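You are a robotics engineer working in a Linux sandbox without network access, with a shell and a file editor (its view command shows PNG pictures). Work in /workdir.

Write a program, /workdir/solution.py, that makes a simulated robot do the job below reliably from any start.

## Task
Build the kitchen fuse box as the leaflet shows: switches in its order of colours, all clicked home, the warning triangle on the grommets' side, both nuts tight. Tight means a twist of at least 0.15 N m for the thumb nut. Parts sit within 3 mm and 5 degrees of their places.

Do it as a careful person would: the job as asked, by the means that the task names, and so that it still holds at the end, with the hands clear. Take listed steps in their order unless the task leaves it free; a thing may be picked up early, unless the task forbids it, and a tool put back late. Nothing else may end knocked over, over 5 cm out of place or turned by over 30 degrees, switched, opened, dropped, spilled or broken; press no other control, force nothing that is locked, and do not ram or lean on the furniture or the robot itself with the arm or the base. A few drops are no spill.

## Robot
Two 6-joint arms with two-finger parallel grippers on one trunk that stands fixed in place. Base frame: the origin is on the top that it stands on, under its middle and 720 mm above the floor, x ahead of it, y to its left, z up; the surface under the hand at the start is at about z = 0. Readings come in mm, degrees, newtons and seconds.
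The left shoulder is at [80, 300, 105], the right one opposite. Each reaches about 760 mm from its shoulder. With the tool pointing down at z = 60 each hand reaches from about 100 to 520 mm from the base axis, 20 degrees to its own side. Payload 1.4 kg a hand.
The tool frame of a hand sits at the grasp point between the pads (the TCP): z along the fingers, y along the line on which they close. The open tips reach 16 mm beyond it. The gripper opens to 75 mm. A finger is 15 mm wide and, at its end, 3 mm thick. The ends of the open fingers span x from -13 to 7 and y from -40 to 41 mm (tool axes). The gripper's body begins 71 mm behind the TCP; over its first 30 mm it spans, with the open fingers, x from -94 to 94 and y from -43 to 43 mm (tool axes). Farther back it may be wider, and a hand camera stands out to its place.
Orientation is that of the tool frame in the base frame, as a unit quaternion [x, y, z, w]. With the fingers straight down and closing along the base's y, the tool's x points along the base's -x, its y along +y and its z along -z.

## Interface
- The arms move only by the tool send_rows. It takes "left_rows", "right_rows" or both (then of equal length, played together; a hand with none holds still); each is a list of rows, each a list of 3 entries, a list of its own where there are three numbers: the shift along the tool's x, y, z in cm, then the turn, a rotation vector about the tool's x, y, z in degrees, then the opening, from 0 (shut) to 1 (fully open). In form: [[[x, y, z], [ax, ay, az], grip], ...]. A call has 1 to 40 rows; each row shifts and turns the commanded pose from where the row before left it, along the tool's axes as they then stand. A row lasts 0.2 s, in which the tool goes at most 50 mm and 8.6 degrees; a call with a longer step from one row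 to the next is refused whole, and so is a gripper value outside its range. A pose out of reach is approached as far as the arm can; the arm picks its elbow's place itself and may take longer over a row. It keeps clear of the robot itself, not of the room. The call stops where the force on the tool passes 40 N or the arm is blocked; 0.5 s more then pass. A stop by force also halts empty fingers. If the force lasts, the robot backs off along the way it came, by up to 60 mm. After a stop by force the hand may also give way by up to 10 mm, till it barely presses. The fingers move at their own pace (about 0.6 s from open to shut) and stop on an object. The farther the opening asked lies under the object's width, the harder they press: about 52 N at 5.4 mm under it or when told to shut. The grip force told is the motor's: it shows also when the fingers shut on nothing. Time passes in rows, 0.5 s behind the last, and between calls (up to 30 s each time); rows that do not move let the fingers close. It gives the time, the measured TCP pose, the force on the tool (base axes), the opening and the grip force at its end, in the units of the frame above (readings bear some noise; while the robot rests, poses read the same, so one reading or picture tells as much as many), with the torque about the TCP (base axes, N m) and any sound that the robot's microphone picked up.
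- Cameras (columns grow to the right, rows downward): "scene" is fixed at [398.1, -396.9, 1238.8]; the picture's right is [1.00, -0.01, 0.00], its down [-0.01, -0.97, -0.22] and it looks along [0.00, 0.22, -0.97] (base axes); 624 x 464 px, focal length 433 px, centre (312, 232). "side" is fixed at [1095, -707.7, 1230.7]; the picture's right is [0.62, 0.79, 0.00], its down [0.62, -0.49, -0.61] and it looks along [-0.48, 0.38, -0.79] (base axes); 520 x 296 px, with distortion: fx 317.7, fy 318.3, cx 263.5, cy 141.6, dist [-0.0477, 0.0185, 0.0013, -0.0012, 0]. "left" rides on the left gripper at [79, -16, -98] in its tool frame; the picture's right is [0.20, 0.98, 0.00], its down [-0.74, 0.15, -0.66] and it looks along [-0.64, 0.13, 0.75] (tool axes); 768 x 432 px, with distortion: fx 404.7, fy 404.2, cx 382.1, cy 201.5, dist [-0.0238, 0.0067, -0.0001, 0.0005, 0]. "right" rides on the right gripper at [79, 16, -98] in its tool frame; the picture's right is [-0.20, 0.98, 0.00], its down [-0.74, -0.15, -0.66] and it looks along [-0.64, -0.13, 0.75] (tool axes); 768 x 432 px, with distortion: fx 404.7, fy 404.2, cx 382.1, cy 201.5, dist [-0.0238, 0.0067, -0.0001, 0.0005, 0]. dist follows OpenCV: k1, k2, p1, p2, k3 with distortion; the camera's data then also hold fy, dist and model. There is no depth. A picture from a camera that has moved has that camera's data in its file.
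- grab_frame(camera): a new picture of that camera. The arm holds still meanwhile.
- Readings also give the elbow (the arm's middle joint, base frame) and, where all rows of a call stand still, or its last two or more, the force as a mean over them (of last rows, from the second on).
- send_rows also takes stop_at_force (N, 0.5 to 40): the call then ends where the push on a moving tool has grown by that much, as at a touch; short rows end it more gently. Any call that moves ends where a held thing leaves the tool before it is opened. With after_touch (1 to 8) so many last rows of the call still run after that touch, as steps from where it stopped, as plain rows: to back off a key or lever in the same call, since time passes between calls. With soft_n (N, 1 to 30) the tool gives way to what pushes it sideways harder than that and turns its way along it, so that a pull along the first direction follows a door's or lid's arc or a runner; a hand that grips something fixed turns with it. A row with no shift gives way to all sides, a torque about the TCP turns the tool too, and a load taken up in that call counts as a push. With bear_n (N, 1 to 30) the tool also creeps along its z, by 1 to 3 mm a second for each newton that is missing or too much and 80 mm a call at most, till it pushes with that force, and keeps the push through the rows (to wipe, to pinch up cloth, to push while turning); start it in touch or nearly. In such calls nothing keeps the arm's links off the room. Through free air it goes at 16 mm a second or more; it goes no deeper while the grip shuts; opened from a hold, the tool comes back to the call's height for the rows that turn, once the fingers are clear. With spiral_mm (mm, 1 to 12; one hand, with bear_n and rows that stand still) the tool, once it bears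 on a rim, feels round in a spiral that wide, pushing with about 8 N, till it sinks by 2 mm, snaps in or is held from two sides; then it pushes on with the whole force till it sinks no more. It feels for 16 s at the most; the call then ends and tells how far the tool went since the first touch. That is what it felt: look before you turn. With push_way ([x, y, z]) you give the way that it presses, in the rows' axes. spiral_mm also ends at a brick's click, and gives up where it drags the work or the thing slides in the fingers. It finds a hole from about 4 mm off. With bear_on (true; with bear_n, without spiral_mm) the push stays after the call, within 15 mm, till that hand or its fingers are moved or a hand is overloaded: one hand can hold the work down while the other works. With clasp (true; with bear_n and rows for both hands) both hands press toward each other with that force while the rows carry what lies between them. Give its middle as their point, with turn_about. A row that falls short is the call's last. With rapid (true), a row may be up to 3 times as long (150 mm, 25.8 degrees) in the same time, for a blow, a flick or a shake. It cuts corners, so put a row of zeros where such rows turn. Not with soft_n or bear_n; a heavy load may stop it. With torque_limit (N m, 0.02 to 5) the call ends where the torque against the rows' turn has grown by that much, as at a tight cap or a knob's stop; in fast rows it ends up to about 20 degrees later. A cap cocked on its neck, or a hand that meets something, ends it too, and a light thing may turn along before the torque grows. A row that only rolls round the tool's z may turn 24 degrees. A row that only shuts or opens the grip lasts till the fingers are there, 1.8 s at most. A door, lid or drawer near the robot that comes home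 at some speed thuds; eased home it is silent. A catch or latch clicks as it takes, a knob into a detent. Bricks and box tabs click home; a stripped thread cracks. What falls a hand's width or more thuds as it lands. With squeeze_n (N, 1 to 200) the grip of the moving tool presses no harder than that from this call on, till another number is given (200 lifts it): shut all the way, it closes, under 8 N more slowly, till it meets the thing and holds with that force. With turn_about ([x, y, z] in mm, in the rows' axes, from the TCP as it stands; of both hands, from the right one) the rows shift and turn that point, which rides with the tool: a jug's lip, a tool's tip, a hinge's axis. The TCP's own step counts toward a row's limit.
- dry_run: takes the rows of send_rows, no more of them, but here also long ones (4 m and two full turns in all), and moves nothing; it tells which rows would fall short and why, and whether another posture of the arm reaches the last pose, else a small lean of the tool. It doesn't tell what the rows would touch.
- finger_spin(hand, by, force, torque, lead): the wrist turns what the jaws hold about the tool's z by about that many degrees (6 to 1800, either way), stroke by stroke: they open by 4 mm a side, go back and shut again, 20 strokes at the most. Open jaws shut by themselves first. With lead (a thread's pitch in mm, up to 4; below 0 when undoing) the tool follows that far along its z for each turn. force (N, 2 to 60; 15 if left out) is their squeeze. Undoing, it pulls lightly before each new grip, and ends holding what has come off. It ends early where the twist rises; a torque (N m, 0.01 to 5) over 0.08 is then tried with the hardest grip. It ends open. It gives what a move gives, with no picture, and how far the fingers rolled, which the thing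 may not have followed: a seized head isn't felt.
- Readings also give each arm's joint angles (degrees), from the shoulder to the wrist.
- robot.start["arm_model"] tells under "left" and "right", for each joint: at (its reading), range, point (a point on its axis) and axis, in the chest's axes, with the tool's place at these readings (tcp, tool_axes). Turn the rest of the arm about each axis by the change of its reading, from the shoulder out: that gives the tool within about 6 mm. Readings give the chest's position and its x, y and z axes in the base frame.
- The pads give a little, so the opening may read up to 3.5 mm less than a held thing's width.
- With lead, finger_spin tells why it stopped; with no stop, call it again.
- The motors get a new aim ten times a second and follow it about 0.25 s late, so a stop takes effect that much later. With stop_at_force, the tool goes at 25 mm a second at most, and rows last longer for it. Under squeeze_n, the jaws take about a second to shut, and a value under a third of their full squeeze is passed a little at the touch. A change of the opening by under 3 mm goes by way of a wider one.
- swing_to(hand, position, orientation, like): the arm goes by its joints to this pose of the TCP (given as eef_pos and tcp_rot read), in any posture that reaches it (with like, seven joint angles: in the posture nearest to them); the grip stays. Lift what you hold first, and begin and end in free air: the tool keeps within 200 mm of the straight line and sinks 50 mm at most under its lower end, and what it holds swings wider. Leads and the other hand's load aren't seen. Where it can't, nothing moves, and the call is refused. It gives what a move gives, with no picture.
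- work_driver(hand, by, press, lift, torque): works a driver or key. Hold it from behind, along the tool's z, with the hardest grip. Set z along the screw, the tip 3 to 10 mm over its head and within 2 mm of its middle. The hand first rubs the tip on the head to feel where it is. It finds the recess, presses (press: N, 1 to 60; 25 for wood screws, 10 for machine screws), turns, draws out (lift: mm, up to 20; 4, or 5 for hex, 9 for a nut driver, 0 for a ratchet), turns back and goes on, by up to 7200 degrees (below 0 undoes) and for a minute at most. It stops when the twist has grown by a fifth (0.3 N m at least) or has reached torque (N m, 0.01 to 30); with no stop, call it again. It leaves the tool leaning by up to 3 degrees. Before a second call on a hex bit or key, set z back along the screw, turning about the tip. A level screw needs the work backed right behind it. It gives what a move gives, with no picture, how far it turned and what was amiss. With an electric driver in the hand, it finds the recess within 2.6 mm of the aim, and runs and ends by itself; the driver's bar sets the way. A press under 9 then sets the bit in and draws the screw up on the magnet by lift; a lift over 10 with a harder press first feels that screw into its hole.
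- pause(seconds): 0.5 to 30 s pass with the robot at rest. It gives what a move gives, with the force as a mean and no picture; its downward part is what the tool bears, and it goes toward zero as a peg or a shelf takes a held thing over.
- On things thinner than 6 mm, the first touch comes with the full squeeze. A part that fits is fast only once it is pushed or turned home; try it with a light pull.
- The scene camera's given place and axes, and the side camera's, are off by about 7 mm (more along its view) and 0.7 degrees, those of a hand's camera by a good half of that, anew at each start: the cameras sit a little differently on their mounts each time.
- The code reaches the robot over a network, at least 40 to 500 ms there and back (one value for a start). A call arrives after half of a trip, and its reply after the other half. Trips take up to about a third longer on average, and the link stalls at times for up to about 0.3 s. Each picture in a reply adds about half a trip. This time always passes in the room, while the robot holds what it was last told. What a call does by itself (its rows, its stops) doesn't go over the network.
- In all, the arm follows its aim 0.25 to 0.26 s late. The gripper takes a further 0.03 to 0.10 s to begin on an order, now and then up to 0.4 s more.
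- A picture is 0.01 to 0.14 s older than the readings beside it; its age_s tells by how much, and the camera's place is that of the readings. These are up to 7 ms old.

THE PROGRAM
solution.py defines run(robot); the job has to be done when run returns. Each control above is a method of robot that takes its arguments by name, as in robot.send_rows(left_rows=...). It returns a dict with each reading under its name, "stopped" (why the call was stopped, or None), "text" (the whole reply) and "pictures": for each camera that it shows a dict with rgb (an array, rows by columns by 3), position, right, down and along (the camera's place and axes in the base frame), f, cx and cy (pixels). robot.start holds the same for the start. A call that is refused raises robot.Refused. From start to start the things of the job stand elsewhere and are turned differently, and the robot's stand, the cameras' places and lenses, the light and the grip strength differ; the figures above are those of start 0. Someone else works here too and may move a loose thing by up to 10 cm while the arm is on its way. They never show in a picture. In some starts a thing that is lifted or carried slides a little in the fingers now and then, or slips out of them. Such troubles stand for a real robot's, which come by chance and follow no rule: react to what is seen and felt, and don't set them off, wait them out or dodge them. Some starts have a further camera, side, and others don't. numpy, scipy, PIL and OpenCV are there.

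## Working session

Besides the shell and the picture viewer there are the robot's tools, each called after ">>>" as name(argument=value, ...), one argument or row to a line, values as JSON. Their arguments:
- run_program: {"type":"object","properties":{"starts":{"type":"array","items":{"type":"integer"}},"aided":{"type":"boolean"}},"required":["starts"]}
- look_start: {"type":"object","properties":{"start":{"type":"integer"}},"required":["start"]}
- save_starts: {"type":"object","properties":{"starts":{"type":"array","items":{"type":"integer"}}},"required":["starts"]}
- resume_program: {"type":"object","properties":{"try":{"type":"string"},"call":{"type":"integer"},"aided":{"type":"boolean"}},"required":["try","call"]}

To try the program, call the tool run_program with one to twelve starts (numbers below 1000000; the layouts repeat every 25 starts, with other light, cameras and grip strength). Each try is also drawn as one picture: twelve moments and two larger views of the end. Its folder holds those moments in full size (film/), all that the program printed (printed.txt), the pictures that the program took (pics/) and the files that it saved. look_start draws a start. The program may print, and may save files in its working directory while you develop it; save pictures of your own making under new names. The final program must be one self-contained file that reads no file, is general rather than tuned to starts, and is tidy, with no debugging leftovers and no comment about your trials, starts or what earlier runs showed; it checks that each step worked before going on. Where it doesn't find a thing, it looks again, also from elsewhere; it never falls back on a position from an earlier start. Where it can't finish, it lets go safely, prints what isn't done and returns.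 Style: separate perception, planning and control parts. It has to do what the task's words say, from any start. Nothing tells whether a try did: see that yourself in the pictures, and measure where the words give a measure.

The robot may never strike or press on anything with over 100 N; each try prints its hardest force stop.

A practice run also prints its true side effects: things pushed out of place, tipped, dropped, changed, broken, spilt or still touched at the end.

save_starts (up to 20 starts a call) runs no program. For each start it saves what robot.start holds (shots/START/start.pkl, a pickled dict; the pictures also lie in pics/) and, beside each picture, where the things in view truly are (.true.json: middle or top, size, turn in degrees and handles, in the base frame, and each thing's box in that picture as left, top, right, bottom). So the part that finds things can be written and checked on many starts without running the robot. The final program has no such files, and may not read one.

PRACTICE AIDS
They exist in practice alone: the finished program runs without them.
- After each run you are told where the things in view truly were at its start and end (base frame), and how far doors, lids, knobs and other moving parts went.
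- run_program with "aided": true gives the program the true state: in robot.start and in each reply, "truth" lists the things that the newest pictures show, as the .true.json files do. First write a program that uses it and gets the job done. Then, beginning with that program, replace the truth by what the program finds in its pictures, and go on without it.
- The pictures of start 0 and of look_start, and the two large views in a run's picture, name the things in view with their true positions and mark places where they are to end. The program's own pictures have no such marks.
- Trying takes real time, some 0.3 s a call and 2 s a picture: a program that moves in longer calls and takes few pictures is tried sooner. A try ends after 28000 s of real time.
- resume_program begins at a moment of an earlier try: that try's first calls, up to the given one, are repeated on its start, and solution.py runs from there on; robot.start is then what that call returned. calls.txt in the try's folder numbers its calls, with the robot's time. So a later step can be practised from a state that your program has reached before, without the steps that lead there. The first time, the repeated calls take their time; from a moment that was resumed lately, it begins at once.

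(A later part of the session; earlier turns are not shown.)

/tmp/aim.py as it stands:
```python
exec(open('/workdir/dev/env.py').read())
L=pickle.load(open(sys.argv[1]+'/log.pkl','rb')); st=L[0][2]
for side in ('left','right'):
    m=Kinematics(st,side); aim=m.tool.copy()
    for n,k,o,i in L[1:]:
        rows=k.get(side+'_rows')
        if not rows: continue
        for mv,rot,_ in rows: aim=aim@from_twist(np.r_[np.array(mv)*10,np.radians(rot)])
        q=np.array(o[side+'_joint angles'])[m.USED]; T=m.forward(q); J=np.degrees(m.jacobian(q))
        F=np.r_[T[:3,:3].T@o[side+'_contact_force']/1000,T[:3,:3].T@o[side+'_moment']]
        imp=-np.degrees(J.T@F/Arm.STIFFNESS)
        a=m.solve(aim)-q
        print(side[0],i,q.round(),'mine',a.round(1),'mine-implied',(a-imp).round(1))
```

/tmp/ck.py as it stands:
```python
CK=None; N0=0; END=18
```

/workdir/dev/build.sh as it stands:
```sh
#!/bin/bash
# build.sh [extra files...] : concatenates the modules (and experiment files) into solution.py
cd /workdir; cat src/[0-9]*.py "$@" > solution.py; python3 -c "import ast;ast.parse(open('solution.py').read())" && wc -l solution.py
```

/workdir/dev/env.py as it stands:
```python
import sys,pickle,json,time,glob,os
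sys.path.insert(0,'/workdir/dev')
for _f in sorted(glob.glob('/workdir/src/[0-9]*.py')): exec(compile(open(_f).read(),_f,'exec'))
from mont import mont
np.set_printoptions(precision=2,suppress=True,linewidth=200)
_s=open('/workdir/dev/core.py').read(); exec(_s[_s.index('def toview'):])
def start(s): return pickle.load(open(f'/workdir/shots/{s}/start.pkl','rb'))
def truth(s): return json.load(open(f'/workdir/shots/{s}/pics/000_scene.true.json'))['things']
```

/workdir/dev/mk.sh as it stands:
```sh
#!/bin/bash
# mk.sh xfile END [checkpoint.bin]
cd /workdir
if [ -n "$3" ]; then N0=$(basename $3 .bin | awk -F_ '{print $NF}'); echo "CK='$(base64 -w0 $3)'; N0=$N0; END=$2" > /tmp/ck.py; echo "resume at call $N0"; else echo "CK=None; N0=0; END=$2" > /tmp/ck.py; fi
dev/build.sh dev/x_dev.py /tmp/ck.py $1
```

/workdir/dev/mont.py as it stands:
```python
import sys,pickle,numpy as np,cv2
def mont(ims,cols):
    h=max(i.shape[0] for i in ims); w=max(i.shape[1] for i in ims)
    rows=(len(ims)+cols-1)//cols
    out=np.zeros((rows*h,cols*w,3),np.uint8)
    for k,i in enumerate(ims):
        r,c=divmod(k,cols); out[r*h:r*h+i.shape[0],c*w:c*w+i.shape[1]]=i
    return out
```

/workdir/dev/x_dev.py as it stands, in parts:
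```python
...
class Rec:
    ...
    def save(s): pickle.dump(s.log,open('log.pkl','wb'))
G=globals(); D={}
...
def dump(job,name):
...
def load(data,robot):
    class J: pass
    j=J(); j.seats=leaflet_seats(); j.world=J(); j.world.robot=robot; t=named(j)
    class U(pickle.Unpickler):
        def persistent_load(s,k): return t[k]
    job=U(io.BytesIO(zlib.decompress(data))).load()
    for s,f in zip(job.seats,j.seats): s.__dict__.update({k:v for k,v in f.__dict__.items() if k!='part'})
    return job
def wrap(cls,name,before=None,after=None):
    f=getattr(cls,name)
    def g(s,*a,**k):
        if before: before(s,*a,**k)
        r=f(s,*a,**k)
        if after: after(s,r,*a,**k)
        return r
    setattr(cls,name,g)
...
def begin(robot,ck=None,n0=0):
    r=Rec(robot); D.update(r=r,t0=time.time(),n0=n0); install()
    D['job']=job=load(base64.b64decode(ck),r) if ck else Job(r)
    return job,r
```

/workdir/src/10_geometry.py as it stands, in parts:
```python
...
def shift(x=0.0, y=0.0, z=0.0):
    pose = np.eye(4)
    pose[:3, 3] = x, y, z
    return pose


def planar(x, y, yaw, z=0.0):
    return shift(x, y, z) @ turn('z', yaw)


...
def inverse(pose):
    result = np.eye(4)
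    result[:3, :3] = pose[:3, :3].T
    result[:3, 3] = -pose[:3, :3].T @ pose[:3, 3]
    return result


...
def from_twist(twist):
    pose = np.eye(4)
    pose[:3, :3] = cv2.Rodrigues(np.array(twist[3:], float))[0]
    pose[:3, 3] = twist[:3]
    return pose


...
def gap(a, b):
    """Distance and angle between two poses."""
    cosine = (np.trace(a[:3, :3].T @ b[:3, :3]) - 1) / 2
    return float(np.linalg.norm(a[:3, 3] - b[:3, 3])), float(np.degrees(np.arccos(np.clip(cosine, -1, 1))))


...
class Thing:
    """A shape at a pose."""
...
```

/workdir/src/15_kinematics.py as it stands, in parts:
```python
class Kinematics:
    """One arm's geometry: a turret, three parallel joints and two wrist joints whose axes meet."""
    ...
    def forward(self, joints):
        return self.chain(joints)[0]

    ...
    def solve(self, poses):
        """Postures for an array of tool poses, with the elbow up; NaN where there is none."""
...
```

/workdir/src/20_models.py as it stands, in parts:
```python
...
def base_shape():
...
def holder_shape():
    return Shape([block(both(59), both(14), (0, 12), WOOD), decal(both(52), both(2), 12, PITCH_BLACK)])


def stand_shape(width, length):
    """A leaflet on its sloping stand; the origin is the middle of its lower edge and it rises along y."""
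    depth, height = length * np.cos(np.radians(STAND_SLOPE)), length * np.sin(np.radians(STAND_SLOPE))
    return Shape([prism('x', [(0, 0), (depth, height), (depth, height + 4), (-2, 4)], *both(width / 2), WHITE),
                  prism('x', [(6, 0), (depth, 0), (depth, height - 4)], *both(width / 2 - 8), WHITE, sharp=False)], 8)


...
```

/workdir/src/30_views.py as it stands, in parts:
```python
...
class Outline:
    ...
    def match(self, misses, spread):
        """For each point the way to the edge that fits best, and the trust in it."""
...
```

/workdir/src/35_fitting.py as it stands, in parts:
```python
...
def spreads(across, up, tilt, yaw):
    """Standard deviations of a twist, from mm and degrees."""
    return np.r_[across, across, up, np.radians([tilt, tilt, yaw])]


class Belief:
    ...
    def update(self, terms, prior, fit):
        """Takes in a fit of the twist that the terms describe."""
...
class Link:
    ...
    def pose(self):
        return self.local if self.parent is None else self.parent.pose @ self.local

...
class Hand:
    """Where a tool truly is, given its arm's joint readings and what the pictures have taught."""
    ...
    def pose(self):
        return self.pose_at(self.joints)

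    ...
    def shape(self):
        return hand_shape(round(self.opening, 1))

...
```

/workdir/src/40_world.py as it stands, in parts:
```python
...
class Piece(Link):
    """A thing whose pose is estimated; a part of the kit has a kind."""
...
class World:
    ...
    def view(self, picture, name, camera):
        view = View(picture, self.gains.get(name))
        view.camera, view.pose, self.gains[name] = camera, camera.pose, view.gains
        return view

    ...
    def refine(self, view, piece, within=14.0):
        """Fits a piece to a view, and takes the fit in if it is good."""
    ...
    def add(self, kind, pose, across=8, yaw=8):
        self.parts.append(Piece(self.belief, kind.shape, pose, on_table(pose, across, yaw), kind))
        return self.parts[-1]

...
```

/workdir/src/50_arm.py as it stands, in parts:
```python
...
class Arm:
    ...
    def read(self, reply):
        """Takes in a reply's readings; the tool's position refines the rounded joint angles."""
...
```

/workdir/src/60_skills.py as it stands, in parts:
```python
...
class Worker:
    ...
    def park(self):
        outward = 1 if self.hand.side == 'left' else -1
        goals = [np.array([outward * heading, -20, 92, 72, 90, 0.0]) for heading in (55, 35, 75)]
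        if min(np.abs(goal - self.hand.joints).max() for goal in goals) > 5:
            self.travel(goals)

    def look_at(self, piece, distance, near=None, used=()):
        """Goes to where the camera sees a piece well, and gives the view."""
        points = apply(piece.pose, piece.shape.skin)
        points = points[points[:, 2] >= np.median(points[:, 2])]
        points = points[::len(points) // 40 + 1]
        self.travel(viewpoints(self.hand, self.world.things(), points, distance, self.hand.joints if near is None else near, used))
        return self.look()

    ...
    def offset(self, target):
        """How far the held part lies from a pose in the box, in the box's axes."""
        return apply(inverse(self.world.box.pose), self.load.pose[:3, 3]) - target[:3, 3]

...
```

>>> run_program(
  starts=[0],
  aided=true,
)

```text
start 0: the program ran to its end; ended at 292 s after 124 calls; force stops 0; side effects: none; picture: runs/015_start0/film.png
truly, at the start (base frame, mm): busbar comb middle [97.0, 127.0, 5.0], turned -54.0 degrees; cable grommet middle [178.0, -248.0, 10.0], turned 167.0 degrees; cable grommet middle [187.0, -358.0, 10.0], turned -32.0 degrees; fuse box cover middle [623.0, -469.0, 34.0], turned -174.0 degrees; red main switch middle [589.0, 159.0, 41.0], turned 19.0 degrees; surge protector base middle [449.0, 232.0, 29.0], turned 143.0 degrees; black leakage switch middle [173.0, 314.0, 41.0], turned 157.0 degrees; purple hob breaker middle [355.0, 99.0, 41.0], turned -87.0 degrees; blue oven breaker middle [298.0, -12.0, 41.0], turned -87.0 degrees; yellow socket breaker middle [361.0, 213.0, 41.0], turned -119.0 degrees; orange fridge breaker middle [349.0, 48.0, 41.0], turned -86.0 degrees; green light breaker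 middle [397.0, 149.0, 41.0], turned -86.0 degrees; surge cartridge middle [237.0, 179.0, 12.0], turned 174.0 degrees; blue neutral bar middle [305.0, -387.0, 12.0], turned -61.0 degrees; green earth bar middle [526.0, 287.0, 12.0], turned -115.0 degrees; clear window middle [388.0, -568.0, 9.0], turned -18.0 degrees
truly, at the end (base frame, mm): busbar comb middle [97.0, 127.0, 5.0], turned -54.0 degrees; cable grommet middle [175.0, -181.0, 10.0], turned 144.0 degrees; cable grommet middle [246.0, -125.0, 26.0], turned -90.0 degrees; fuse box cover middle [623.0, -469.0, 34.0], turned -174.0 degrees; red main switch middle [589.0, 159.0, 41.0], turned 19.0 degrees; surge protector base middle [449.0, 232.0, 29.0], turned 143.0 degrees; black leakage switch middle [173.0, 314.0, 41.0], turned 157.0 degrees; purple hob breaker middle [355.0, 99.0, 41.0], turned -87.0 degrees; blue oven breaker middle [298.0, -12.0, 41.0], turned -87.0 degrees; yellow socket breaker middle [361.0, 213.0, 41.0], turned -119.0 degrees; orange fridge breaker middle [349.0, 48.0, 41.0], turned -86.0 degrees; green light breaker middle [397.0, 149.0, 41.0], turned -86.0 degrees; surge cartridge middle [237.0, 179.0, 12.0], turned 174.0 degrees; blue neutral bar middle [394.0, -155.0, 28.0], turned -90.0 degrees; green earth bar middle [394.0, -235.0, 28.0], turned -90.0 degrees; clear window middle [388.0, -568.0, 9.0], turned -18.0 degrees
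 of 390, colours 0.95 [ 0.37  0.6  -0.13  0.05  0.   -0.09]  
    [109 t=261] fit cable grommet edges 0.50 of 49, colours 0.68 [-0.02 -0.02  0.28 -0.11 -0.21 -0.06]  est-true [-0.1 -0.5  0.7] yaw -0.2 tilt 0
    settled 0.67 [109 t=261] off [ 0.11  0.09 25.41 -0.47 -0.34 -0.26] F [0.1, 0.1, -1.0] w 12.0 
    straight [110 t=265] off [-0.27  0.09  1.22 -0.02 -0.1  -0.06] F [1.3, 0.2, 1.0] w 12.0 
    push 4 [111 t=267] off [ 0.75  0.22  0.62  0.08 -0.41 -0.03] F [0.0, 0.0, 2.0] w 12.0 
    push 8 [112 t=269] off [ 1.73  0.4  -0.12  0.1  -0.74 -0.1 ] F [-0.9, 1.4, 7.0] w 12.0 
    push 12 [113 t=270] off [ 2.11  0.24 -0.63  0.03 -0.87 -0.11] F [-1.3, -0.3, 10.7] w 12.0 
    push 17 [114 t=272] off [ 2.7  -0.62 -1.81 -0.26 -1.15 -0.08] F [-0.9, -0.7, 17.9] w 12.0 
    push 23 [115 t=274] off [ 4.34 -3.77 -5.46 -0.95 -1.65  0.03] F [-0.3, -0.1, 22.4] w 12.0 
    [120 t=282] fit box edges 0.65 of 416, colours 0.97 [ 1.58 -0.52 -0.05 -0.05 -0.18 -0.1 ]  
    [120 t=282] fit cable grommet edges 0.93 of 86, colours 0.92 [-0.31  0.17  0.82 -0.22 -0.4  -0.04]  est-true [-0.4  0.2  0.8] yaw 0.1 tilt 0
  [120 t=282] SEATED cable grommet [-0.49 -0.09  1.56 -0.14 -0.65  0.1 ] [-55.49 -83.59  16.56]
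[120 t=282] === seat 3 cable grommet wall 222 robot 190
  [120 t=282] take cable grommet [ 178. -248.   10.] right slant 11 width 12.9 at [ 3.27 -0.   24.59]
    [122 t=287] fit box edges 0.64 of 341, colours 0.96 [-0.21  0.04  0.55  0.02  0.11 -0.1 ]  
    [122 t=287] fit cable grommet edges 0.77 of 91, colours 0.86 [ 0.55  0.01  0.05 -0.15 -0.01 -0.1 ]  est-true [-0.5 -0.3  0.2] yaw 0.2 tilt 0
    [124 t=292] fit box edges 0.64 of 293, colours 0.95 [ 1.34  0.8   0.88  0.22 -0.14 -0.2 ]  
    [124 t=292] fit cable grommet edges 0.00 of 138, colours 0.00 [-0.11 -0.17  0.01 -0.   -0.    0.16] BAD est-true [  2.6 -67.3   0.1] yaw 23.2 tilt 0
Traceback (most recent call last):
  File "solution.py", line 2107, in run
    if not s.part: job.fill(s)
                   ~~~~~~~~^^^
  File "solution.py", line 2054, in g
    r=f(s,*a,**k)
  File "solution.py", line 2004, in fill
    worker.take(part, move.grasp)
    ~~~~~~~~~~~^^^^^^^^^^^^^^^^^^
  File "solution.py", line 2054, in g
    r=f(s,*a,**k)
  File "solution.py", line 1905, in take
    self.check_loose(self.look(), part)
    ~~~~~~~~~~~~~~~~^^^^^^^^^^^^^^^^^^^
  File "solution.py", line 1897, in check_loose
    raise Trouble(f'the {part.kind.name} is not where it was')
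<run_path>.Trouble: the cable grommet is not where it was
```

```bash
cd /workdir; cut -c1-175 runs/015_start0/printed.txt | head -70;  python3 /tmp/aim.py runs/015_start0 | head -0; ls runs/015_start0
```

```text
    [1] swing_to {'hand': 'left', 'position': [398.9442224824385, 291.5934142493875, 118.93370568278819], 'like': [0.7, 24.8, 0.0, 76.1, 79.1, 88.9, 1.2], 'orientation': [-0.0
    [2] swing_to {'hand': 'right', 'position': [400.2038991223548, -292.29440616035794, 124.7497081410575], 'like': [0.6, 25.4, 0.0, 74.0, 80.9, 88.9, 0.9], 'orientation': [0.
    [6 t=14] fit orange breaker edges 0.34 of 11, colours 1.00 [ 1.52 -0.5   0.29 -0.03 -0.06 -0.17] BAD est-true [ 0.9  0.  -1.2] yaw -0.2 tilt 0
    [12 t=34] fit purple breaker edges 0.17 of 239, colours 0.67 [-0.48 -0.04  0.2  -0.03 -0.11 -0.07] BAD est-true [ 6.6 -2.6 -1.2] yaw -0.1 tilt 0
[-0.25 -0.17 -1.29  1.16 -0.88 -4.12] [-2.19 -1.82 -6.  ]
    [17 t=51] fit blue neutral bar edges 0.37 of 281, colours 0.53 [ 0.29 -1.05  0.06 -0.07  0.02 -0.47] BAD est-true [ 0.   0.  -0.8] yaw 0.0 tilt 0
[ 0.23 -0.12 -0.71 -2.2  -0.31  3.06] [-13.59  -4.3   -2.65]
[24 t=76] === seat 0 blue neutral bar wall 60 robot 48
  [24 t=76] take blue neutral bar [ 305. -387.   11.] right slant 0 width 14 at [-1.  0. 24.]
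    [26 t=80] fit blue neutral bar edges 0.49 of 281, colours 0.68 [ 1.59 -1.07 -0.14 -0.18 -0.02 -0.5 ]  est-true [-0.5 -1.8 -0.9] yaw -0.6 tilt 0
    [28 t=83] fit blue neutral bar edges 0.50 of 281, colours 0.75 [ 1.66  0.47 -0.85 -0.24 -0.03 -0.04]  est-true [ 0.4 -2.8 -1.1] yaw -0.6 tilt 0
    settled 0.49 [30 t=87] off  F [0.6, 0.1, -1.5] w 26.7 
    settled 0.73 [33 t=93] off  F [-1.3, -0.2, -0.6] w 26.7 
  [34 t=94] width 12.8
  [34 t=94] insert
    straight [35 t=96] off [235.18 -88.48  -6.66  -0.04   0.03  27.89] F [0.0, -0.3, -1.0] w 12.8 
    [37 t=102] fit box edges 0.53 of 345, colours 0.90 [ 0.31 -0.81 -1.07 -0.08 -0.36 -0.06]  
    [37 t=102] fit blue neutral bar edges 0.44 of 199, colours 0.71 [ 0.76 -0.26 -1.36 -0.16 -0.85 -0.01]  est-true [-0.9 -1.1 -1.9] yaw 0.1 tilt 1
    straight [38 t=105] off [ 0.33 -0.67  9.37 -0.35 -0.15  0.11] F [-1.0, -0.7, -1.2] w 12.8 
    [39 t=105] fit box edges 0.48 of 334, colours 0.89 [ 0.01  0.05 -0.15  0.01 -0.06 -0.05]  
    [39 t=105] fit blue neutral bar edges 0.44 of 196, colours 0.71 [ 0.   -0.1  -0.08 -0.33  0.15  0.08]  est-true [-1.1 -1.6 -1.6] yaw 0.2 tilt 0
    settled 1.02 [40 t=107] off [ 0.37 -0.51  9.54 -0.62 -0.02 -0.05] F [0.3, 0.2, -1.6] w 12.8 
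    straight [41 t=110] off [ 0.12 -1.12  0.97 -0.2  -0.13  0.14] F [-0.6, -1.3, -0.2] w 12.8 
    push 4 [42 t=111] off [ 1.64 -0.55  0.68 -0.17 -0.22 -0.07] F [0.0, 0.4, 2.0] w 12.8 
    [43] send_rows {} None snap ["right joints allow a turn about the tool's z of: [10.0, -230.0]", 'heard: snap']
    push 8 [43 t=113] off [ 1.64 -0.69 -0.57 -0.26 -0.46  0.03] F [1.3, 0.1, 6.6] w 12.8 snap
    [48 t=121] fit box edges 0.58 of 424, colours 0.97 [ 0.66 -1.64 -0.29 -0.21 -0.19  0.01]  
    [48 t=121] fit blue neutral bar edges 0.73 of 241, colours 0.74 [-0.36  0.3   1.45 -0.74  0.24 -0.24]  est-true [-0.7 -0.7 -0.8] yaw -0.2 tilt 0
  [48 t=121] SEATED blue neutral bar [ 0.44 -0.38  1.3  -0.94 -0.   -0.18] [-24.56  63.62  16.3 ]
[48 t=121] === seat 1 green earth bar wall 98 robot 81
  [49 t=128] take green earth bar [525. 288.  11.] left slant 11 width 14 at [ 3.27 -0.   23.59]
    [51 t=134] fit green earth bar edges 0.64 of 281, colours 0.78 [ 1.79 -0.37 -1.92 -0.1  -0.19 -0.4 ]  est-true [-1.3 -0.1 -0.9] yaw -0.2 tilt 0
    [53 t=137] fit green earth bar edges 0.62 of 281, colours 0.78 [-3.47 -1.27 -1.7  -0.47  0.26  0.45]  est-true [-0.4  2.8 -1. ] yaw 0.2 tilt 0
    settled 1.60 [56 t=142] off  F [-5.9, 1.4, -1.0] w 26.9 
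    settled 2.55 [61 t=151] off  F [-2.5, 0.0, -1.1] w 26.9 
  [62 t=152] width 12.9
  [62 t=152] set down at [140. -80.   0.] [0. 0. 1.]
    [65 t=164] fit box edges 0.66 of 422, colours 0.94 [ 4.37 -1.16  3.03 -0.25 -0.56 -0.06]  
    [65 t=164] fit green earth bar edges 0.54 of 215, colours 0.78 [ 1.01 -0.28 -0.82  0.02  1.19 -0.43]  est-true [-0.8 -2.3  0.3] yaw 0.3 tilt 0
    settled 0.48 [67 t=167] off  F [0.2, -2.5, 0.4] w 12.9 
    push 3 [69 t=172] off  F [0.5, 0.6, 2.1] w 12.9 
  [73 t=181] take green earth bar [138. -77.  11.] right slant 0 width 14 at [-1.  0. 24.]
    [75 t=186] fit box edges 0.64 of 177, colours 0.96 [-0.62 -2.27 -0.52 -0.45  0.14 -0.06]  
    [75 t=186] fit green earth bar edges 0.47 of 263, colours 0.72 [ 2.12 -1.25 -0.27  0.14  0.1   0.46]  est-true [-0.6 -0.6 -0.9] yaw 0.1 tilt 0
    [77 t=192] fit box edges 0.51 of 142, colours 0.93 [-4.02 -0.43 -0.72 -0.09  0.57  0.29]  
    [77 t=192] fit green earth bar edges 0.57 of 281, colours 0.77 [ 0.68  0.32 -0.18 -0.   -0.07 -0.38]  est-true [-0.9 -0.  -1. ] yaw -0.3 tilt 0
    settled 0.69 [78 t=194] off  F [0.7, 0.2, -0.4] w 27.2 
    settled 0.63 [79 t=197] off  F [0.7, 1.0, -0.9] w 27.2 
  [80 t=198] width 13.2
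  [80 t=198] insert
    straight [81 t=201] off [-162.85 -254.14   -5.45    0.51    0.29  179.84] F [-0.7, 0.2, -0.3] w 13.2 
    [84 t=212] fit box edges 0.51 of 440, colours 0.92 [ 2.13  0.19 -1.21 -0.03 -0.28  0.02]  
    [84 t=212] fit green earth bar edges 0.41 of 202, colours 0.68 [ 0.93 -0.26 -0.56 -0.26 -0.59  0.23]  est-true [-0.6 -1.9 -1.6] yaw 0.2 tilt 0
    straight [85 t=215] off [ 1.21  0.17  8.52 -0.22 -0.1   0.1 ] F [0.6, -0.3, -0.3] w 13.2 
    [86 t=215] fit box edges 0.50 of 401, colours 0.92 [-0.14  0.1  -0.03  0.08  0.03  0.11]  
    [86 t=215] fit green earth bar edges 0.39 of 202, colours 0.69 [-0.06 -0.08  0.11 -0.17 -0.01 -0.04]  est-true [-0.7 -1.7 -1.5] yaw 0.0 tilt 1
    settled 0.56 [89 t=220] off [ 0.02  0.24 10.05 -0.29  0.39 -0.09] F [0.8, -0.3, 0.6] w 13.2 
    straight [90 t=223] off [ 0.94  0.1   0.73 -0.11 -0.13  0.04] F [-0.9, -0.6, 0.7] w 13.2 
    push 4 [91 t=224] off [ 2.08  0.36  0.3  -0.14 -0.21 -0.11] F [1.1, -0.7, 2.5] w 13.2 
    [92] send_rows {} None snap ["right joints allow a turn about the tool's z of: [20.0, -220.0]", 'heard: snap']
    push 8 [92 t=226] off [ 2.49 -0.26 -0.67 -0.26 -0.51 -0.01] F [1.7, 1.0, 7.0] w 13.2 snap
    [97 t=234] fit box edges 0.63 of 455, colours 0.95 [ 0.28 -0.32 -0.66 -0.17 -0.09 -0.22]  
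    [97 t=234] fit green earth bar edges 0.48 of 223, colours 0.82 [-1.7   0.39  0.    0.96 -0.83 -0.12]  est-true [-0.3 -0.9 -2.3] yaw -0.2 tilt 0
  [97 t=234] SEATED green earth bar [ 0.81  0.56 -0.26  0.8  -1.13 -0.25] [55.81 64.56 14.74]
[97 t=234] === seat 2 cable grommet wall 186 robot 158
  [97 t=234] take cable grommet [ 186. -358.   10.] right slant 22 width 12.9 at [ 3.57  0.   24.5 ]
    [99 t=239] fit box edges 0.77 of 331, colours 0.95 [ 1.08  0.45 -0.71 -0.06 -0.04 -0.11]  
    [99 t=239] fit cable grommet edges 0.74 of 91, colours 0.86 [ 0.3   0.27  0.11 -0.05  0.01  0.18]  est-true [-0.4  0.2  0.2] yaw -0.2 tilt 0
    [101 t=243] fit box edges 0.50 of 228, colours 0.97 [ 1.03 -0.   -0.97  0.03 -0.17  0.  ]  
    [101 t=243] fit cable grommet edges 0.68 of 82, colours 0.90 [-0.3  -0.73  0.03  0.13 -0.01  0.22]  est-true [-1.  -0.2  0.2] yaw 0.0 tilt 0
calls.txt
ck_0_24.bin
ck_1_48.bin
ck_2_97.bin
ck_3_120.bin
film
film.png
log.pkl
pics
printed.txt
solution.pyTraceback (most recent call last):
  File "/tmp/aim.py", line 13, in <module>
    print(side[0],i,q.round(),'mine',a.round(1),'mine-implied',(a-imp).round(1))
    ~~~~~^^^^^^^^^^^^^^^^^^^^^^^^^^^^^^^^^^^^^^^^^^^^^^^^^^^^^^^^^^^^^^^^^^^^^^^
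BrokenPipeError: [Errno 32] Broken pipe
```

```bash
cd /workdir; python3 - <<'E'
s=open('/tmp/aim.py').read()
s=s.replace("        rows=k.get(side+'_rows')\n","        rows=k.get(side+'_rows')\n        if n=='swing_to' and k['hand']==side: aim=shift(*k['position']); aim[:3,:3]=Rotation.from_quat(k['orientation']).as_matrix()\n")
open('/workdir/dev/aim.py','w').write(s)
E
python3 dev/aim.py runs/015_start0 | cut -c1-150 > /tmp/o.txt; grep ^l /tmp/o.txt | head -22; grep ^r /tmp/o.txt | head -24;  python3 -c "
import pickle
L=pickle.load(open('runs/015_start0/log.pkl','rb'))
for i in (1,2): print(L[i][2]['text'])"
```

```text
l 3 [ 62.  -9. 101.  68. 102. -60.] mine [ 0.1 -0.3 -0.3  0.5 -0.1 -0.2] mine-implied [ 0.  -0.3 -0.4 -0.7  0.2 -0.3]
l 5 [  32.   16.   84.   52.  123. -100.] mine [-0.1 -0.  -0.2 -0.   0.  -0.3] mine-implied [ 0.2  0.1  0.1  1.2 -0.5 -0.2]
l 7 [ -1. -44. 128.  84.  94.  22.] mine [-0.6 -0.4  0.4 -0.1 -0.4  0.5] mine-implied [-0.5 -0.4  0.5 -0.2 -1.5  0.9]
l 9 [ 56. -24. 123.  81.  79.  99.] mine [-0.1 -0.3 -0.1 -0.6 -0.   1.1] mine-implied [-0.1 -0.2  0.  -0.9  0.   1.1]
l 11 [53. 13. 78. 77. 91. 96.] mine [-0.7 -0.1 -0.4  0.3 -0.2  0.8] mine-implied [-0.8 -0.  -0.2  1.3  0.3  0.4]
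l 13 [ 55. -20.  92.  72.  90.  -0.] mine [-0.3  0.  -0.  -0.1  0.3  0.8] mine-implied [-0.1 -0.1 -0.1  0.5 -1.2  1.2]
l 50 [-4. 37. 59. 74. 84. 61.] mine [-0.7 -1.   1.9 -1.1 -0.2  0.1] mine-implied [-0.4 -0.9  2.3  2.1 -0.7 -0.5]
l 52 [  2.  47.  54.  74. 101.  70.] mine [-0.9 -0.9  2.1 -0.7 -0.4  0.2] mine-implied [-0.7 -1.2  1.6 -4.  -1.2  0.8]
l 54 [  1.  47.  53.  75. 101.  70.] mine [-0.6 -0.4  1.  -0.8 -0.2  0.3] mine-implied [-0.6  0.5  2.5  9.5 -0.  -1.5]
l 55 [  1.  48.  53.  76. 102.  70.] mine [-0.5 -0.3  0.8 -0.3 -0.3  0.3] mine-implied [-0.6  0.5  2.   7.1  0.1 -1.2]
l 56 [  1.  48.  53.  76. 102.  70.] mine [-0.5 -0.3  0.6 -0.1 -0.2  0.3] mine-implied [-0.9  0.2  1.7  8.   1.1 -1.2]
l 57 [  1.  48.  59.  68. 101.  69.] mine [-0.7 -0.8  1.2 -0.5 -0.4  0.2] mine-implied [-0.7  0.1  2.4  6.1 -0.2 -0.8]
l 58 [  1.  48.  59.  70. 102.  69.] mine [-0.7 -0.4  0.7 -1.2 -0.3  0.3] mine-implied [-0.6  0.3  1.9  6.  -0.3 -0.9]
l 59 [  1.  48.  59.  69. 101.  69.] mine [-0.7 -0.4  0.8 -0.7 -0.3  0.3] mine-implied [-0.8 -0.1  1.3  2.9  0.3 -0.3]
l 60 [  1.  48.  59.  69. 102.  69.] mine [-0.6 -0.4  0.7 -0.2 -0.4  0.2] mine-implied [-0.6  0.4  1.6  4.4 -0.4 -0.6]
l 61 [  1.  48.  59.  69. 102.  69.] mine [-0.5 -0.3  0.7 -0.2 -0.3  0.4] mine-implied [-0.5  0.1  1.3  3.1 -0.4 -0.1]
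l 62 [  1.  48.  59.  69. 102.  69.] mine [-0.5 -0.3  0.7 -0.2 -0.3  0.3] mine-implied [-0.4  0.   1.4  4.9 -0.7 -0.6]
l 63 [  1.  48.  55.  72. 102.  69.] mine [-0.5 -0.5  1.4 -1.  -0.2  0.3] mine-implied [-0.9  0.4  2.7  6.5  1.4 -1.2]
l 64 [78. 24. 95. 49. 88. -8.] mine [-0.6  0.4 -1.1  0.3  0.1  0.4] mine-implied [-0.6  0.4 -1.1  0.5  0.1  0.4]
l 66 [78. 25. 92. 52. 88. -8.] mine [-0.5  0.2 -0.7 -0.2  0.1  0.6] mine-implied [-0.6  0.6 -0.2  1.5  0.6  0.5]
l 67 [78. 25. 92. 51. 88. -8.] mine [-0.4 -0.1 -0.3  0.   0.   0.5] mine-implied [-0.4 -0.3 -0.9 -3.7 -0.1  0.5]
l 68 [78. 26. 94. 50. 88. -8.] mine [-0.5  0.6 -0.7 -0.2  0.1  0.6] mine-implied [-0.5 -0.1 -1.5 -2.6 -0.3  0.7]
r 14 [ 10. -22. 112.  77.  82. -71.] mine [ 0.2 -0.1 -0.  -0.   0.1  0.1] mine-implied [ 0.3 -0.1  0.  -0.  -0.6  0.1]
r 16 [  81.  -25.  136.   74.  142. -109.] mine [-0.3  0.5 -0.1  1.   0.  -0.5] mine-implied [-0.5  0.5  0.1  2.1 -0.4  0.3]
r 18 [  1.  42.  44.  75. 127. -98.] mine [-0.1  0.1 -0.2 -0.8 -0.1 -0.3] mine-implied [-1.   0.7  0.9  7.  -0.4  1.5]
r 20 [-45. -37. 129.  79.  91. -87.] mine [ 0.1 -0.1 -0.2  0.  -0.2 -0.4] mine-implied [ 0.1 -0.1 -0.4 -1.   0.5 -0.7]
r 22 [ 32. -37. 126.  68.  92.  25.] mine [-0.3  0.2 -0.3 -0.2  0.2  0. ] mine-implied [-0.3  0.3 -0.3 -1.4  0.3 -0.1]
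r 24 [-55. -20.  92.  72.  90.   0.] mine [-0.3 -0.3 -0.2 -0.2 -0.1 -0.2] mine-implied [-0.2 -0.2  0.   1.3 -0.5 -0.1]
r 25 [-20.   3. 105.  75.  90.  37.] mine [-0.1  0.2 -0.4  0.3  0.2 -0.2] mine-implied [ 0.2  0.1 -0.1  1.9 -0.8 -0.3]
r 27 [-24.  10. 112.  62.  91.  35.] mine [-0.2 -0.2 -0.1 -0.2 -0.1 -0.2] mine-implied [-0.2 -0.1  0.2  1.3 -0.4 -0.3]
r 29 [-24.  10. 112.  62.  91.  35.] mine [ 0.  -0.1 -0.2 -0.4 -0.  -0.2] mine-implied [ 0.  -0.1 -0.2 -0.3 -0.1 -0.3]
r 30 [-24.  10. 112.  61.  91.  35.] mine [ 0.   0.  -0.2 -0.1 -0.  -0.2] mine-implied [ 0.   0.3 -0.1 -1.  -0.1  0.1]
r 31 [-24.  12. 116.  56.  91.  35.] mine [ 0.   0.3 -0.6  0.2  0.1 -0.2] mine-implied [ 0.1  0.3 -0.4  0.9 -0.1 -0.2]
r 32 [-24.  12. 116.  56.  91.  35.] mine [-0.  -0.  -0.2  0.  -0.   0.3] mine-implied [ 0.1  0.  -0.2  0.2 -0.2  0.2]
r 33 [-24.  12. 116.  56.  91.  35.] mine [-0.1 -0.  -0.3  0.   0.  -0. ] mine-implied [-0.2  0.1  0.1  1.3  0.8 -0.3]
r 34 [-24.  12. 116.  56.  91.  35.] mine [ 0.  -0.  -0.3  0.   0.   0.1] mine-implied [ 0.2 -0.1 -0.4 -0.1 -0.7  0.5]
r 35 [-24.  11. 114.  58.  91.  35.] mine [-0.1 -0.4 -0.2  0.2 -0.  -0.3] mine-implied [-0.2 -0.2 -0.1 -0.4  0.3 -0.3]
r 36 [ 17.  22.  94.  68.  90. 104.] mine [ 0.  -0.1 -0.6 -0.1  0.4  0. ] mine-implied [-0.   0.1 -0.3  1.2  0.8  0.1]
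r 38 [ 17.  22.  96.  65.  90. 104.] mine [-0.1 -0.3 -0.1 -0.4 -0.  -0. ] mine-implied [-0.1  0.   0.4  1.3  0.6 -0.4]
r 40 [ 17.  22.  96.  65.  90. 104.] mine [-0.1 -0.3 -0.3 -0.1 -0.1  0.1] mine-implied [-0.1  0.1 -0.1 -0.6  0.  -0. ]
r 41 [ 17.  22.  98.  63.  90. 104.] mine [-0.1 -0.  -0.  -0.5 -0.1 -0.1] mine-implied [-0.4  0.1  0.2  1.1  1.  -0.3]
r 42 [ 17.  22.  98.  63.  90. 104.] mine [ 0.1  1.   0.6 -0.2  0.8 -0.1] mine-implied [ 0.1  0.5  0.2 -0.1 -0.1 -0.1]
r 43 [ 17.  22.  98.  63.  91. 104.] mine [-0.1  1.8  1.4  0.   1.6 -0.1] mine-implied [-0.2  0.1 -0.  -1.6  0.6  0.1]
r 44 [ 17.  22.  98.  62.  90. 104.] mine [-0.1  0.  -0.3  0.   0.2 -0.2] mine-implied [-0.   0.6  0.1  0.7  0.3 -0.1]
r 45 [ 17.  22.  98.  63.  90. 104.] mine [-0.1  0.  -0.3 -0.1  0.3 -0.2] mine-implied [-0.1 -0.  -0.4 -0.1  0.3 -0.3]
r 46 [ 17.  21.  95.  66.  90. 104.] mine [-0.  -0.3 -0.1  0.1 -0.  -0.2] mine-implied [-0.2 -0.3 -0.3 -1.6  0.1  0.3]
t: 2.1
left_eef_pos: [398.4, 291.1, 117.2]
left_tcp_rot: [-0.003, 1.0, -0.01, 0.0]
left_contact_force: [-0.1, 0.9, -0.8]
left_moment: [-0.01, -0.04, 0.0]
left_grip_width: 75.1
left_grasp_force: 0.1
left_joint angles: [0.8, 24.8, 0.0, 76.1, 79.1, 88.8, 1.2]
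left_elbow: [189.4, 298.5, 343.0]
right_eef_pos: [399.7, -292.0, 122.9]
right_tcp_rot: [0.002, 1.0, 0.01, -0.002]
right_contact_force: [0.2, 0.5, 0.3]
right_moment: [0.01, 0.0, -0.01]
right_grip_width: 74.8
right_grasp_force: 0.0
right_joint angles: [0.7, 25.4, 0.0, 74.0, 80.8, 88.8, 0.9]
right_elbow: [194.3, -297.0, 344.6]
chest position: [0.1, -0.1, 105.0]
chest axes: [[1.0, 0.0, 0.0], [0.0, 1.0, 0.0], [0.0, 0.0, 1.0]]
t: 2.9
left_eef_pos: [398.4, 291.1, 117.3]
left_tcp_rot: [-0.003, 1.0, -0.01, 0.0]
left_contact_force: [0.6, 0.3, 0.5]
left_moment: [0.0, 0.01, 0.0]
left_grip_width: 75.1
left_grasp_force: 0.0
left_joint angles: [0.8, 24.8, 0.0, 76.1, 79.1, 88.8, 1.2]
left_elbow: [189.4, 298.5, 343.0]
right_eef_pos: [399.7, -291.9, 122.9]
right_tcp_rot: [0.002, 1.0, 0.01, -0.002]
right_contact_force: [-0.1, 1.3, -0.7]
right_moment: [0.01, 0.0, -0.03]
right_grip_width: 74.8
right_grasp_force: 0.1
right_joint angles: [0.7, 25.3, 0.0, 74.0, 80.8, 88.8, 0.9]
right_elbow: [194.3, -297.0, 344.6]
chest position: [0.1, -0.1, 105.0]
chest axes: [[1.0, 0.0, 0.0], [0.0, 1.0, 0.0], [0.0, 0.0, 1.0]]
```

```bash
cd /workdir; cat > /tmp/fk.py <<'E'
exec(open('/workdir/dev/env.py').read())
L=pickle.load(open(sys.argv[1]+'/log.pkl','rb')); st=L[0][2]
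for side in ('left','right'):
    m=Kinematics(st,side); last=0
    for n,k,o,i in L:
        q=np.array(o[side+'_joint angles'])[m.USED]; T=m.forward(q)
        if np.abs(q-last).max()<15: continue
        last=q
        R=shift(*o[side+'_eef_pos']); R[:3,:3]=Rotation.from_quat(o[side+'_tcp_rot']).as_matrix()
        print(side[0],i,q.round(),(R-T)[:3,3],np.degrees(Rotation.from_matrix(R[:3,:3]@T[:3,:3].T).as_rotvec()))
print(st['arm_model']['left'])
E
python3 /tmp/fk.py runs/015_start0
```

```text
l None [ 1. 25. 76. 79. 89.  1.] [-0.45 -0.02  0.17] [-0.04  0.09 -0.04]
l 3 [ 62.  -9. 101.  68. 102. -60.] [ 0.04  0.19 -0.39] [ 0.11 -0.01 -0.03]Traceback (most recent call last):
  File "/tmp/fk.py", line 6, in <module>
    q=np.array(o[side+'_joint angles'])[m.USED]; T=m.forward(q)
               ~^^^^^^^^^^^^^^^^^^^^^^
KeyError: 'left_joint angles'
```

```bash
cd /workdir; sed -i 's/    for n,k,o,i in L:/    for n,k,o,i in L:\n        if n=="grab_frame": continue/' /tmp/fk.py; python3 /tmp/fk.py runs/015_start0
```

```text
l None [ 1. 25. 76. 79. 89.  1.] [-0.45 -0.02  0.17] [-0.04  0.09 -0.04]
l 3 [ 62.  -9. 101.  68. 102. -60.] [ 0.04  0.19 -0.39] [ 0.11 -0.01 -0.03]
l 5 [  32.   16.   84.   52.  123. -100.] [0.08 0.17 0.19] [-0.01  0.03 -0.06]
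l 7 [ -1. -44. 128.  84.  94.  22.] [-0.18 -0.14 -0.26] [ 0.05 -0.01  0.02]
l 9 [ 56. -24. 123.  81.  79.  99.] [ 0.02  0.21 -0.22] [ 0.01 -0.09  0.05]
l 11 [53. 13. 78. 77. 91. 96.] [0.06 0.37 0.17] [ 0.01  0.02 -0.06]
l 13 [ 55. -20.  92.  72.  90.  -0.] [ 0.08 -0.21 -0.07] [-0.01  0.02 -0.09]
l 50 [-4. 37. 59. 74. 84. 61.] [ 0.06  0.19 -0.41] [ 0.03 -0.03  0.01]
l 52 [  2.  47.  54.  74. 101.  70.] [0.14 0.07 0.2 ] [-0.02 -0.   -0.01]
l 64 [78. 24. 95. 49. 88. -8.] [-0.2   0.09  0.  ] [-0.02  0.04 -0.06]
l 73 [ 54. -20.  92.  73.  90.  -1.] [-0.25  0.06 -0.07] [-0.02  0.04 -0.01]
r None [ 1. 25. 74. 81. 89.  1.] [0.08 0.36 0.29] [ 0.05 -0.1  -0.04]
r 14 [ 10. -22. 112.  77.  82. -71.] [-0.04  0.15  0.16] [ 0.07 -0.04  0.  ]
r 16 [  81.  -25.  136.   74.  142. -109.] [-0.28  0.17 -0.3 ] [-0.13  0.02 -0.03]
r 18 [  1.  42.  44.  75. 127. -98.] [0.01 0.59 0.1 ] [-0.05 -0.   -0.04]
r 20 [-45. -37. 129.  79.  91. -87.] [ 0.13  0.26 -0.28] [ 0.11  0.03 -0.01]
r 22 [ 32. -37. 126.  68.  92.  25.] [-0.03  0.14 -0.27] [-0.06 -0.03 -0.08]
r 24 [-55. -20.  92.  72.  90.   0.] [-0.11  0.05  0.13] [-0.01  0.01  0.03]
r 25 [-20.   3. 105.  75.  90.  37.] [-0.26 -0.05 -0.04] [ 0.04  0.06 -0.09]
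r 31 [-24.  12. 116.  56.  91.  35.] [-0.06 -0.    0.11] [-0.07 -0.05  0.07]
r 36 [ 17.  22.  94.  68.  90. 104.] [-0.26  0.11 -0.27] [-0.06  0.01  0.1 ]
r 47 [ 4. 23. 84. 78. 67. 80.] [ 0.02 -0.23 -0.03] [ 0.08 -0.04 -0.04]
r 49 [-55. -20.  92.  72.  90.  -0.] [0.21 0.19 0.06] [-0.03 -0.08 -0.07]
r 74 [ 26.  12. 116.  79.  54.  23.] [-0.31 -0.14  0.15] [ 0.04 -0.    0.08]
r 76 [ 71.   6. 116.  62.  89. -22.] [0.06 0.46 0.17] [ 0.07  0.08 -0.03]
r 82 [ 4. 18. 99. 66. 90. 90.] [-0.19  0.23  0.  ] [ 0.    0.04 -0.06]
r 98 [-48. -14. 125.  80.  76.  10.] [-0.29 -0.03  0.01] [-0.08 -0.04  0.  ]
r 100 [-26.  11. 120.  75.  88.   3.] [-0.09 -0.12  0.01] [-0.1  -0.04 -0.07]
r 106 [ 20. -13. 135.  54.  70. 108.] [-0.61 -0.16 -0.3 ] [-0.04  0.09 -0.03]
r 119 [ 27.  -8. 116.  72.  79. 104.] [-0.35 -0.11 -0.11] [0.06 0.06 0.  ]
r 121 [ -5. -17. 127.  81.  76.  12.] [-0.06  0.06 -0.02] [-0.09  0.04  0.01]
r 123 [ 22. -30. 144.  60.  96.  31.] [0.12 0.14 0.3 ] [ 0.08 -0.12 -0.05]
{'at': [0.69, 24.78, 0.0, 76.12, 79.14, 88.87, 1.19], 'range': [[-148.0, 173.0], [-88.0, 118.0], [0.0, 0.0], [2.0, 175.0], [-88.0, 88.0], [2.0, 178.0], [-118.0, 118.0]], 'point': [[60.0, 300.0, -40.9], [80.0, 299.7, 0.0], [80.0, 299.7, 0.0], [190.7, 298.4, 239.7], [442.6, 295.3, 252.3], [482.0, 294.9, 178.2], [442.5, 294.7, 143.0]], 'axis': [[0.0, 0.0, -1.0], [0.0121, 0.9999, 0.0], [0.0, 0.0, 0.0], [0.0121, 0.9999, 0.0], [0.0121, 0.9999, 0.0], [0.9999, -0.0121, -0.0009], [0.0011, 0.0198, 0.9998]], 'slides': [False, False, False, False, False, False, False], 'tcp': [398.3, 291.7, 12.1], 'tool_axes': [[-1.0, -0.0087, 0.0013], [-0.0087, 0.9998, -0.0198], [-0.0011, -0.0198, -0.9998]]}
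```

```bash
cd /workdir; cat > dev/x4.py <<'E'
def run(robot):
    job,r=begin(robot); D['quiet']=1
    w=job.world; box=planar(329.5,-179.7,-90); OBS=[]; LAG=[]
    w.box=Piece(w.belief,base_shape(),box,spreads(1,1,.1,.5))
    w.fixtures+=[Thing(stand_shape(425,300),box@shift(-55,140,0)),Thing(holder_shape(),box@shift(-265,-62,0))]
    T=list(r.start['truth'])+[dict(name='cable grommet',centre=[178,-248,10],yaw=167,tilt=0,foot_top_z=[0,0])]
    for s in job.seats:
        t=next((t for t in T if match(s.kind,t['name'])),None); T=[u for u in T if u is not t]
        if t: w.add(s.kind,planar(*t['centre'][:2],t['yaw'])@s.kind.rests[0 if t['tilt']<45 else 1],.5,.5)
    Hand.SLACK=np.array([.2,.2,.25,.4,.4,.4]); rng=np.random.default_rng(0)
    def learn(s,d,wt,lags): LAG.append((D['side'],D['hand'].joints.copy(),d,wt,lags))
    wrap(Friction,'learn',learn)
    al=G['align']
    def align2(view,thing,others,prior,within=14.):
        f=al(view,thing,others,prior,within)
        if f.good:
            p=[i for i,p in enumerate([w.box]+w.parts) if p.shape is thing.shape and gap(p.pose,thing.pose)[0]<1]
            OBS.append(dict(n=r.n,side=D['side'],q=D['hand'].joints.copy(),dirs=LAG[-1][2] if LAG else 0,piece=p[0] if p else -1,rel=inverse(view.pose)@thing.pose@from_twist(f.twist),info=f.information,grad=np.linalg.solve(prior,f.twist),fit=(f.support,f.cover,f.size)))
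        return f
    G['align']=align2
    try:
      for h in w.hands:
        k=job.workers[h]; D.update(side=h.side,hand=h)
        ps=[w.box]*4+[p for p in w.parts if np.linalg.norm(p.middle-h.model.base)<580 and p.shape.radius>30]
        for i in range(30):
            p=ps[rng.integers(len(ps))] if i>1 else w.box
            near=np.array([rng.uniform(-40,90)*(1 if h.side=='left' else 1),rng.uniform(-20,50),rng.uniform(50,120),rng.uniform(30,85),rng.uniform(50,130),rng.uniform(-115,115)])
            try: v=k.look_at(p,rng.uniform(190,290),near)
            except Trouble as e: print(e); continue
            for o in sorted(w.parts,key=lambda o:-o.shape.radius/np.linalg.norm(o.middle-v.pose[:3,3])):
                if np.linalg.norm(o.middle-v.pose[:3,3])<380: w.refine(v,o)
        print(h.offset.value,h.sag.value,h.base.local[:3,3]); k.park()
    except Exception: traceback.print_exc(file=sys.stdout)
    finally: r.save(); pickle.dump(dict(OBS=OBS,LAG=LAG,poses=[p.pose for p in [w.box]+w.parts],names=['box']+[p.kind.name for p in w.parts]),open('obs.pkl','wb'))
E
dev/mk.sh dev/x4.py 0
```

```text
2117 solution.py
```

>>> run_program(
  starts=[0],
  aided=true,
)

```text
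start 0: the program ran to its end; ended at 399 s after 130 calls; force stops 0; side effects: none; picture: runs/016_start0/film.png
truly, at the start (base frame, mm): busbar comb middle [97.0, 127.0, 5.0], turned -54.0 degrees; cable grommet middle [178.0, -248.0, 10.0], turned 167.0 degrees; cable grommet middle [187.0, -358.0, 10.0], turned -32.0 degrees; fuse box cover middle [623.0, -469.0, 34.0], turned -174.0 degrees; red main switch middle [589.0, 159.0, 41.0], turned 19.0 degrees; surge protector base middle [449.0, 232.0, 29.0], turned 143.0 degrees; black leakage switch middle [173.0, 314.0, 41.0], turned 157.0 degrees; purple hob breaker middle [355.0, 99.0, 41.0], turned -87.0 degrees; blue oven breaker middle [298.0, -12.0, 41.0], turned -87.0 degrees; yellow socket breaker middle [361.0, 213.0, 41.0], turned -119.0 degrees; orange fridge breaker middle [349.0, 48.0, 41.0], turned -86.0 degrees; green light breaker middle [397.0, 149.0, 41.0], turned -86.0 degrees; surge cartridge middle [237.0, 179.0, 12.0], turned 174.0 degrees; blue neutral bar middle [305.0, -387.0, 12.0], turned -61.0 degrees; green earth bar middle [526.0, 287.0, 12.0], turned -115.0 degrees; clear window middle [388.0, -568.0, 9.0], turned -18.0 degrees
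truly, at the end (base frame, mm): busbar comb middle [97.0, 127.0, 5.0], turned -54.0 degrees; cable grommet middle [178.0, -248.0, 10.0], turned 167.0 degrees; cable grommet middle [187.0, -358.0, 10.0], turned -32.0 degrees; fuse box cover middle [623.0, -469.0, 34.0], turned -174.0 degrees; red main switch middle [589.0, 159.0, 41.0], turned 19.0 degrees; surge protector base middle [449.0, 232.0, 29.0], turned 143.0 degrees; black leakage switch middle [173.0, 314.0, 41.0], turned 157.0 degrees; purple hob breaker middle [355.0, 99.0, 41.0], turned -87.0 degrees; blue oven breaker middle [298.0, -12.0, 41.0], turned -87.0 degrees; yellow socket breaker middle [361.0, 213.0, 41.0], turned -119.0 degrees; orange fridge breaker middle [349.0, 48.0, 41.0], turned -86.0 degrees; green light breaker middle [397.0, 149.0, 41.0], turned -86.0 degrees; surge cartridge middle [237.0, 179.0, 12.0], turned 174.0 degrees; blue neutral bar middle [305.0, -387.0, 12.0], turned -61.0 degrees; green earth bar middle [526.0, 287.0, 12.0], turned -115.0 degrees; clear window middle [388.0, -568.0, 9.0], turned -18.0 degrees
0.   0.05 0.   0.25 0.12 0.  ] [-2.32 -2.13 -4.75]
    [73] send_rows {} None None ['right hand out of reach, approached as far as the arm can: row 39 (row 39: the arm would meet the other arm; short by 7.0 mm and 3.0 degrees)', "right joints allow a turn about the tool's z of: [190.0, 0.0]"]
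    [74] swing_to {'hand': 'right', 'position': [343.31318474193534, -6.704021060634943, 192.23301322613656], 'like': [56.4, 17.9, 0.0, 72.9, 70.5, 102.4, -63.0], 'orientation': [0.8381923132363827, -0.5092223313459255, 0.11534982642948167, -0.15754580550668565]} None None []
the arm fell short
    [77 t=236] fit blue neutral bar edges 0.26 of 280, colours 0.64 [-0.17 -2.44 -1.49 -0.16  0.16 -0.62] BAD est-true [ 0.   0.  -0.8] yaw 0.0 tilt 0
    [77 t=236] fit cable grommet edges 0.89 of 14, colours 0.90 [ 0.05 -0.01  0.03  0.   -0.   -0.06] BAD est-true [0.  0.  0.2] yaw 0.0 tilt 0
    [85 t=271] fit blue neutral bar edges 0.25 of 281, colours 0.56 [ 0.08 -0.13 -0.03  0.04  0.03 -0.17] BAD est-true [ 0.7  0.4 -0.9] yaw 0.1 tilt 0
    [87 t=281] fit blue neutral bar edges 0.66 of 19, colours 0.94 [ 0.37 -0.84  0.91 -0.07 -0.04  0.26] BAD est-true [ 0.6  0.3 -0.9] yaw 0.1 tilt 0
    [87 t=281] fit cable grommet edges 0.77 of 16, colours 0.67 [-0.16  0.18  0.06 -0.01 -0.04 -0.05] BAD est-true [0.  0.  0.2] yaw 0.0 tilt 0
    [88] send_rows {} None None ['right hand out of reach, approached as far as the arm can: row 8 (row 8: the arm would meet the other arm; short by 17.0 mm and 6.0 degrees)', "right joints allow a turn about the tool's z of: [0.0, -40.0]"]
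    [89] swing_to {'hand': 'right', 'position': [304.25566327698607, -77.53429266128387, 138.59810455090195], 'like': [63.4, 11.8, 0.0, 98.4, 71.1, 119.6, -74.3], 'orientation': [0.9024551226373052, -0.34712343160349485, 0.2528896472595254, 0.033569348615265004]} None None []
the arm fell short
    [116] send_rows {} None None ['right hand out of reach, approached as far as the arm can: row 7 (row 7: the arm would meet the other arm; short by 17.0 mm and 5.0 degrees)', "right joints allow a turn about the tool's z of: [0.0, 0.0]"]
    [117] swing_to {'hand': 'right', 'position': [220.88255266204956, 84.96755097082485, 103.99019862744285], 'like': [60.5, 19.3, 0.0, 89.1, 58.6, 88.2, 91.4], 'orientation': [0.26293495962691976, 0.95756705827305, 0.11732480424546617, 0.012861812665810083]} None None []
the arm fell short
[-0.16  0.11 -0.33 -2.62 -0.51  2.5 ] [ 0.    0.03  0.02  0.12  0.16 -0.  ] [-12.67  -2.27   1.61]
```

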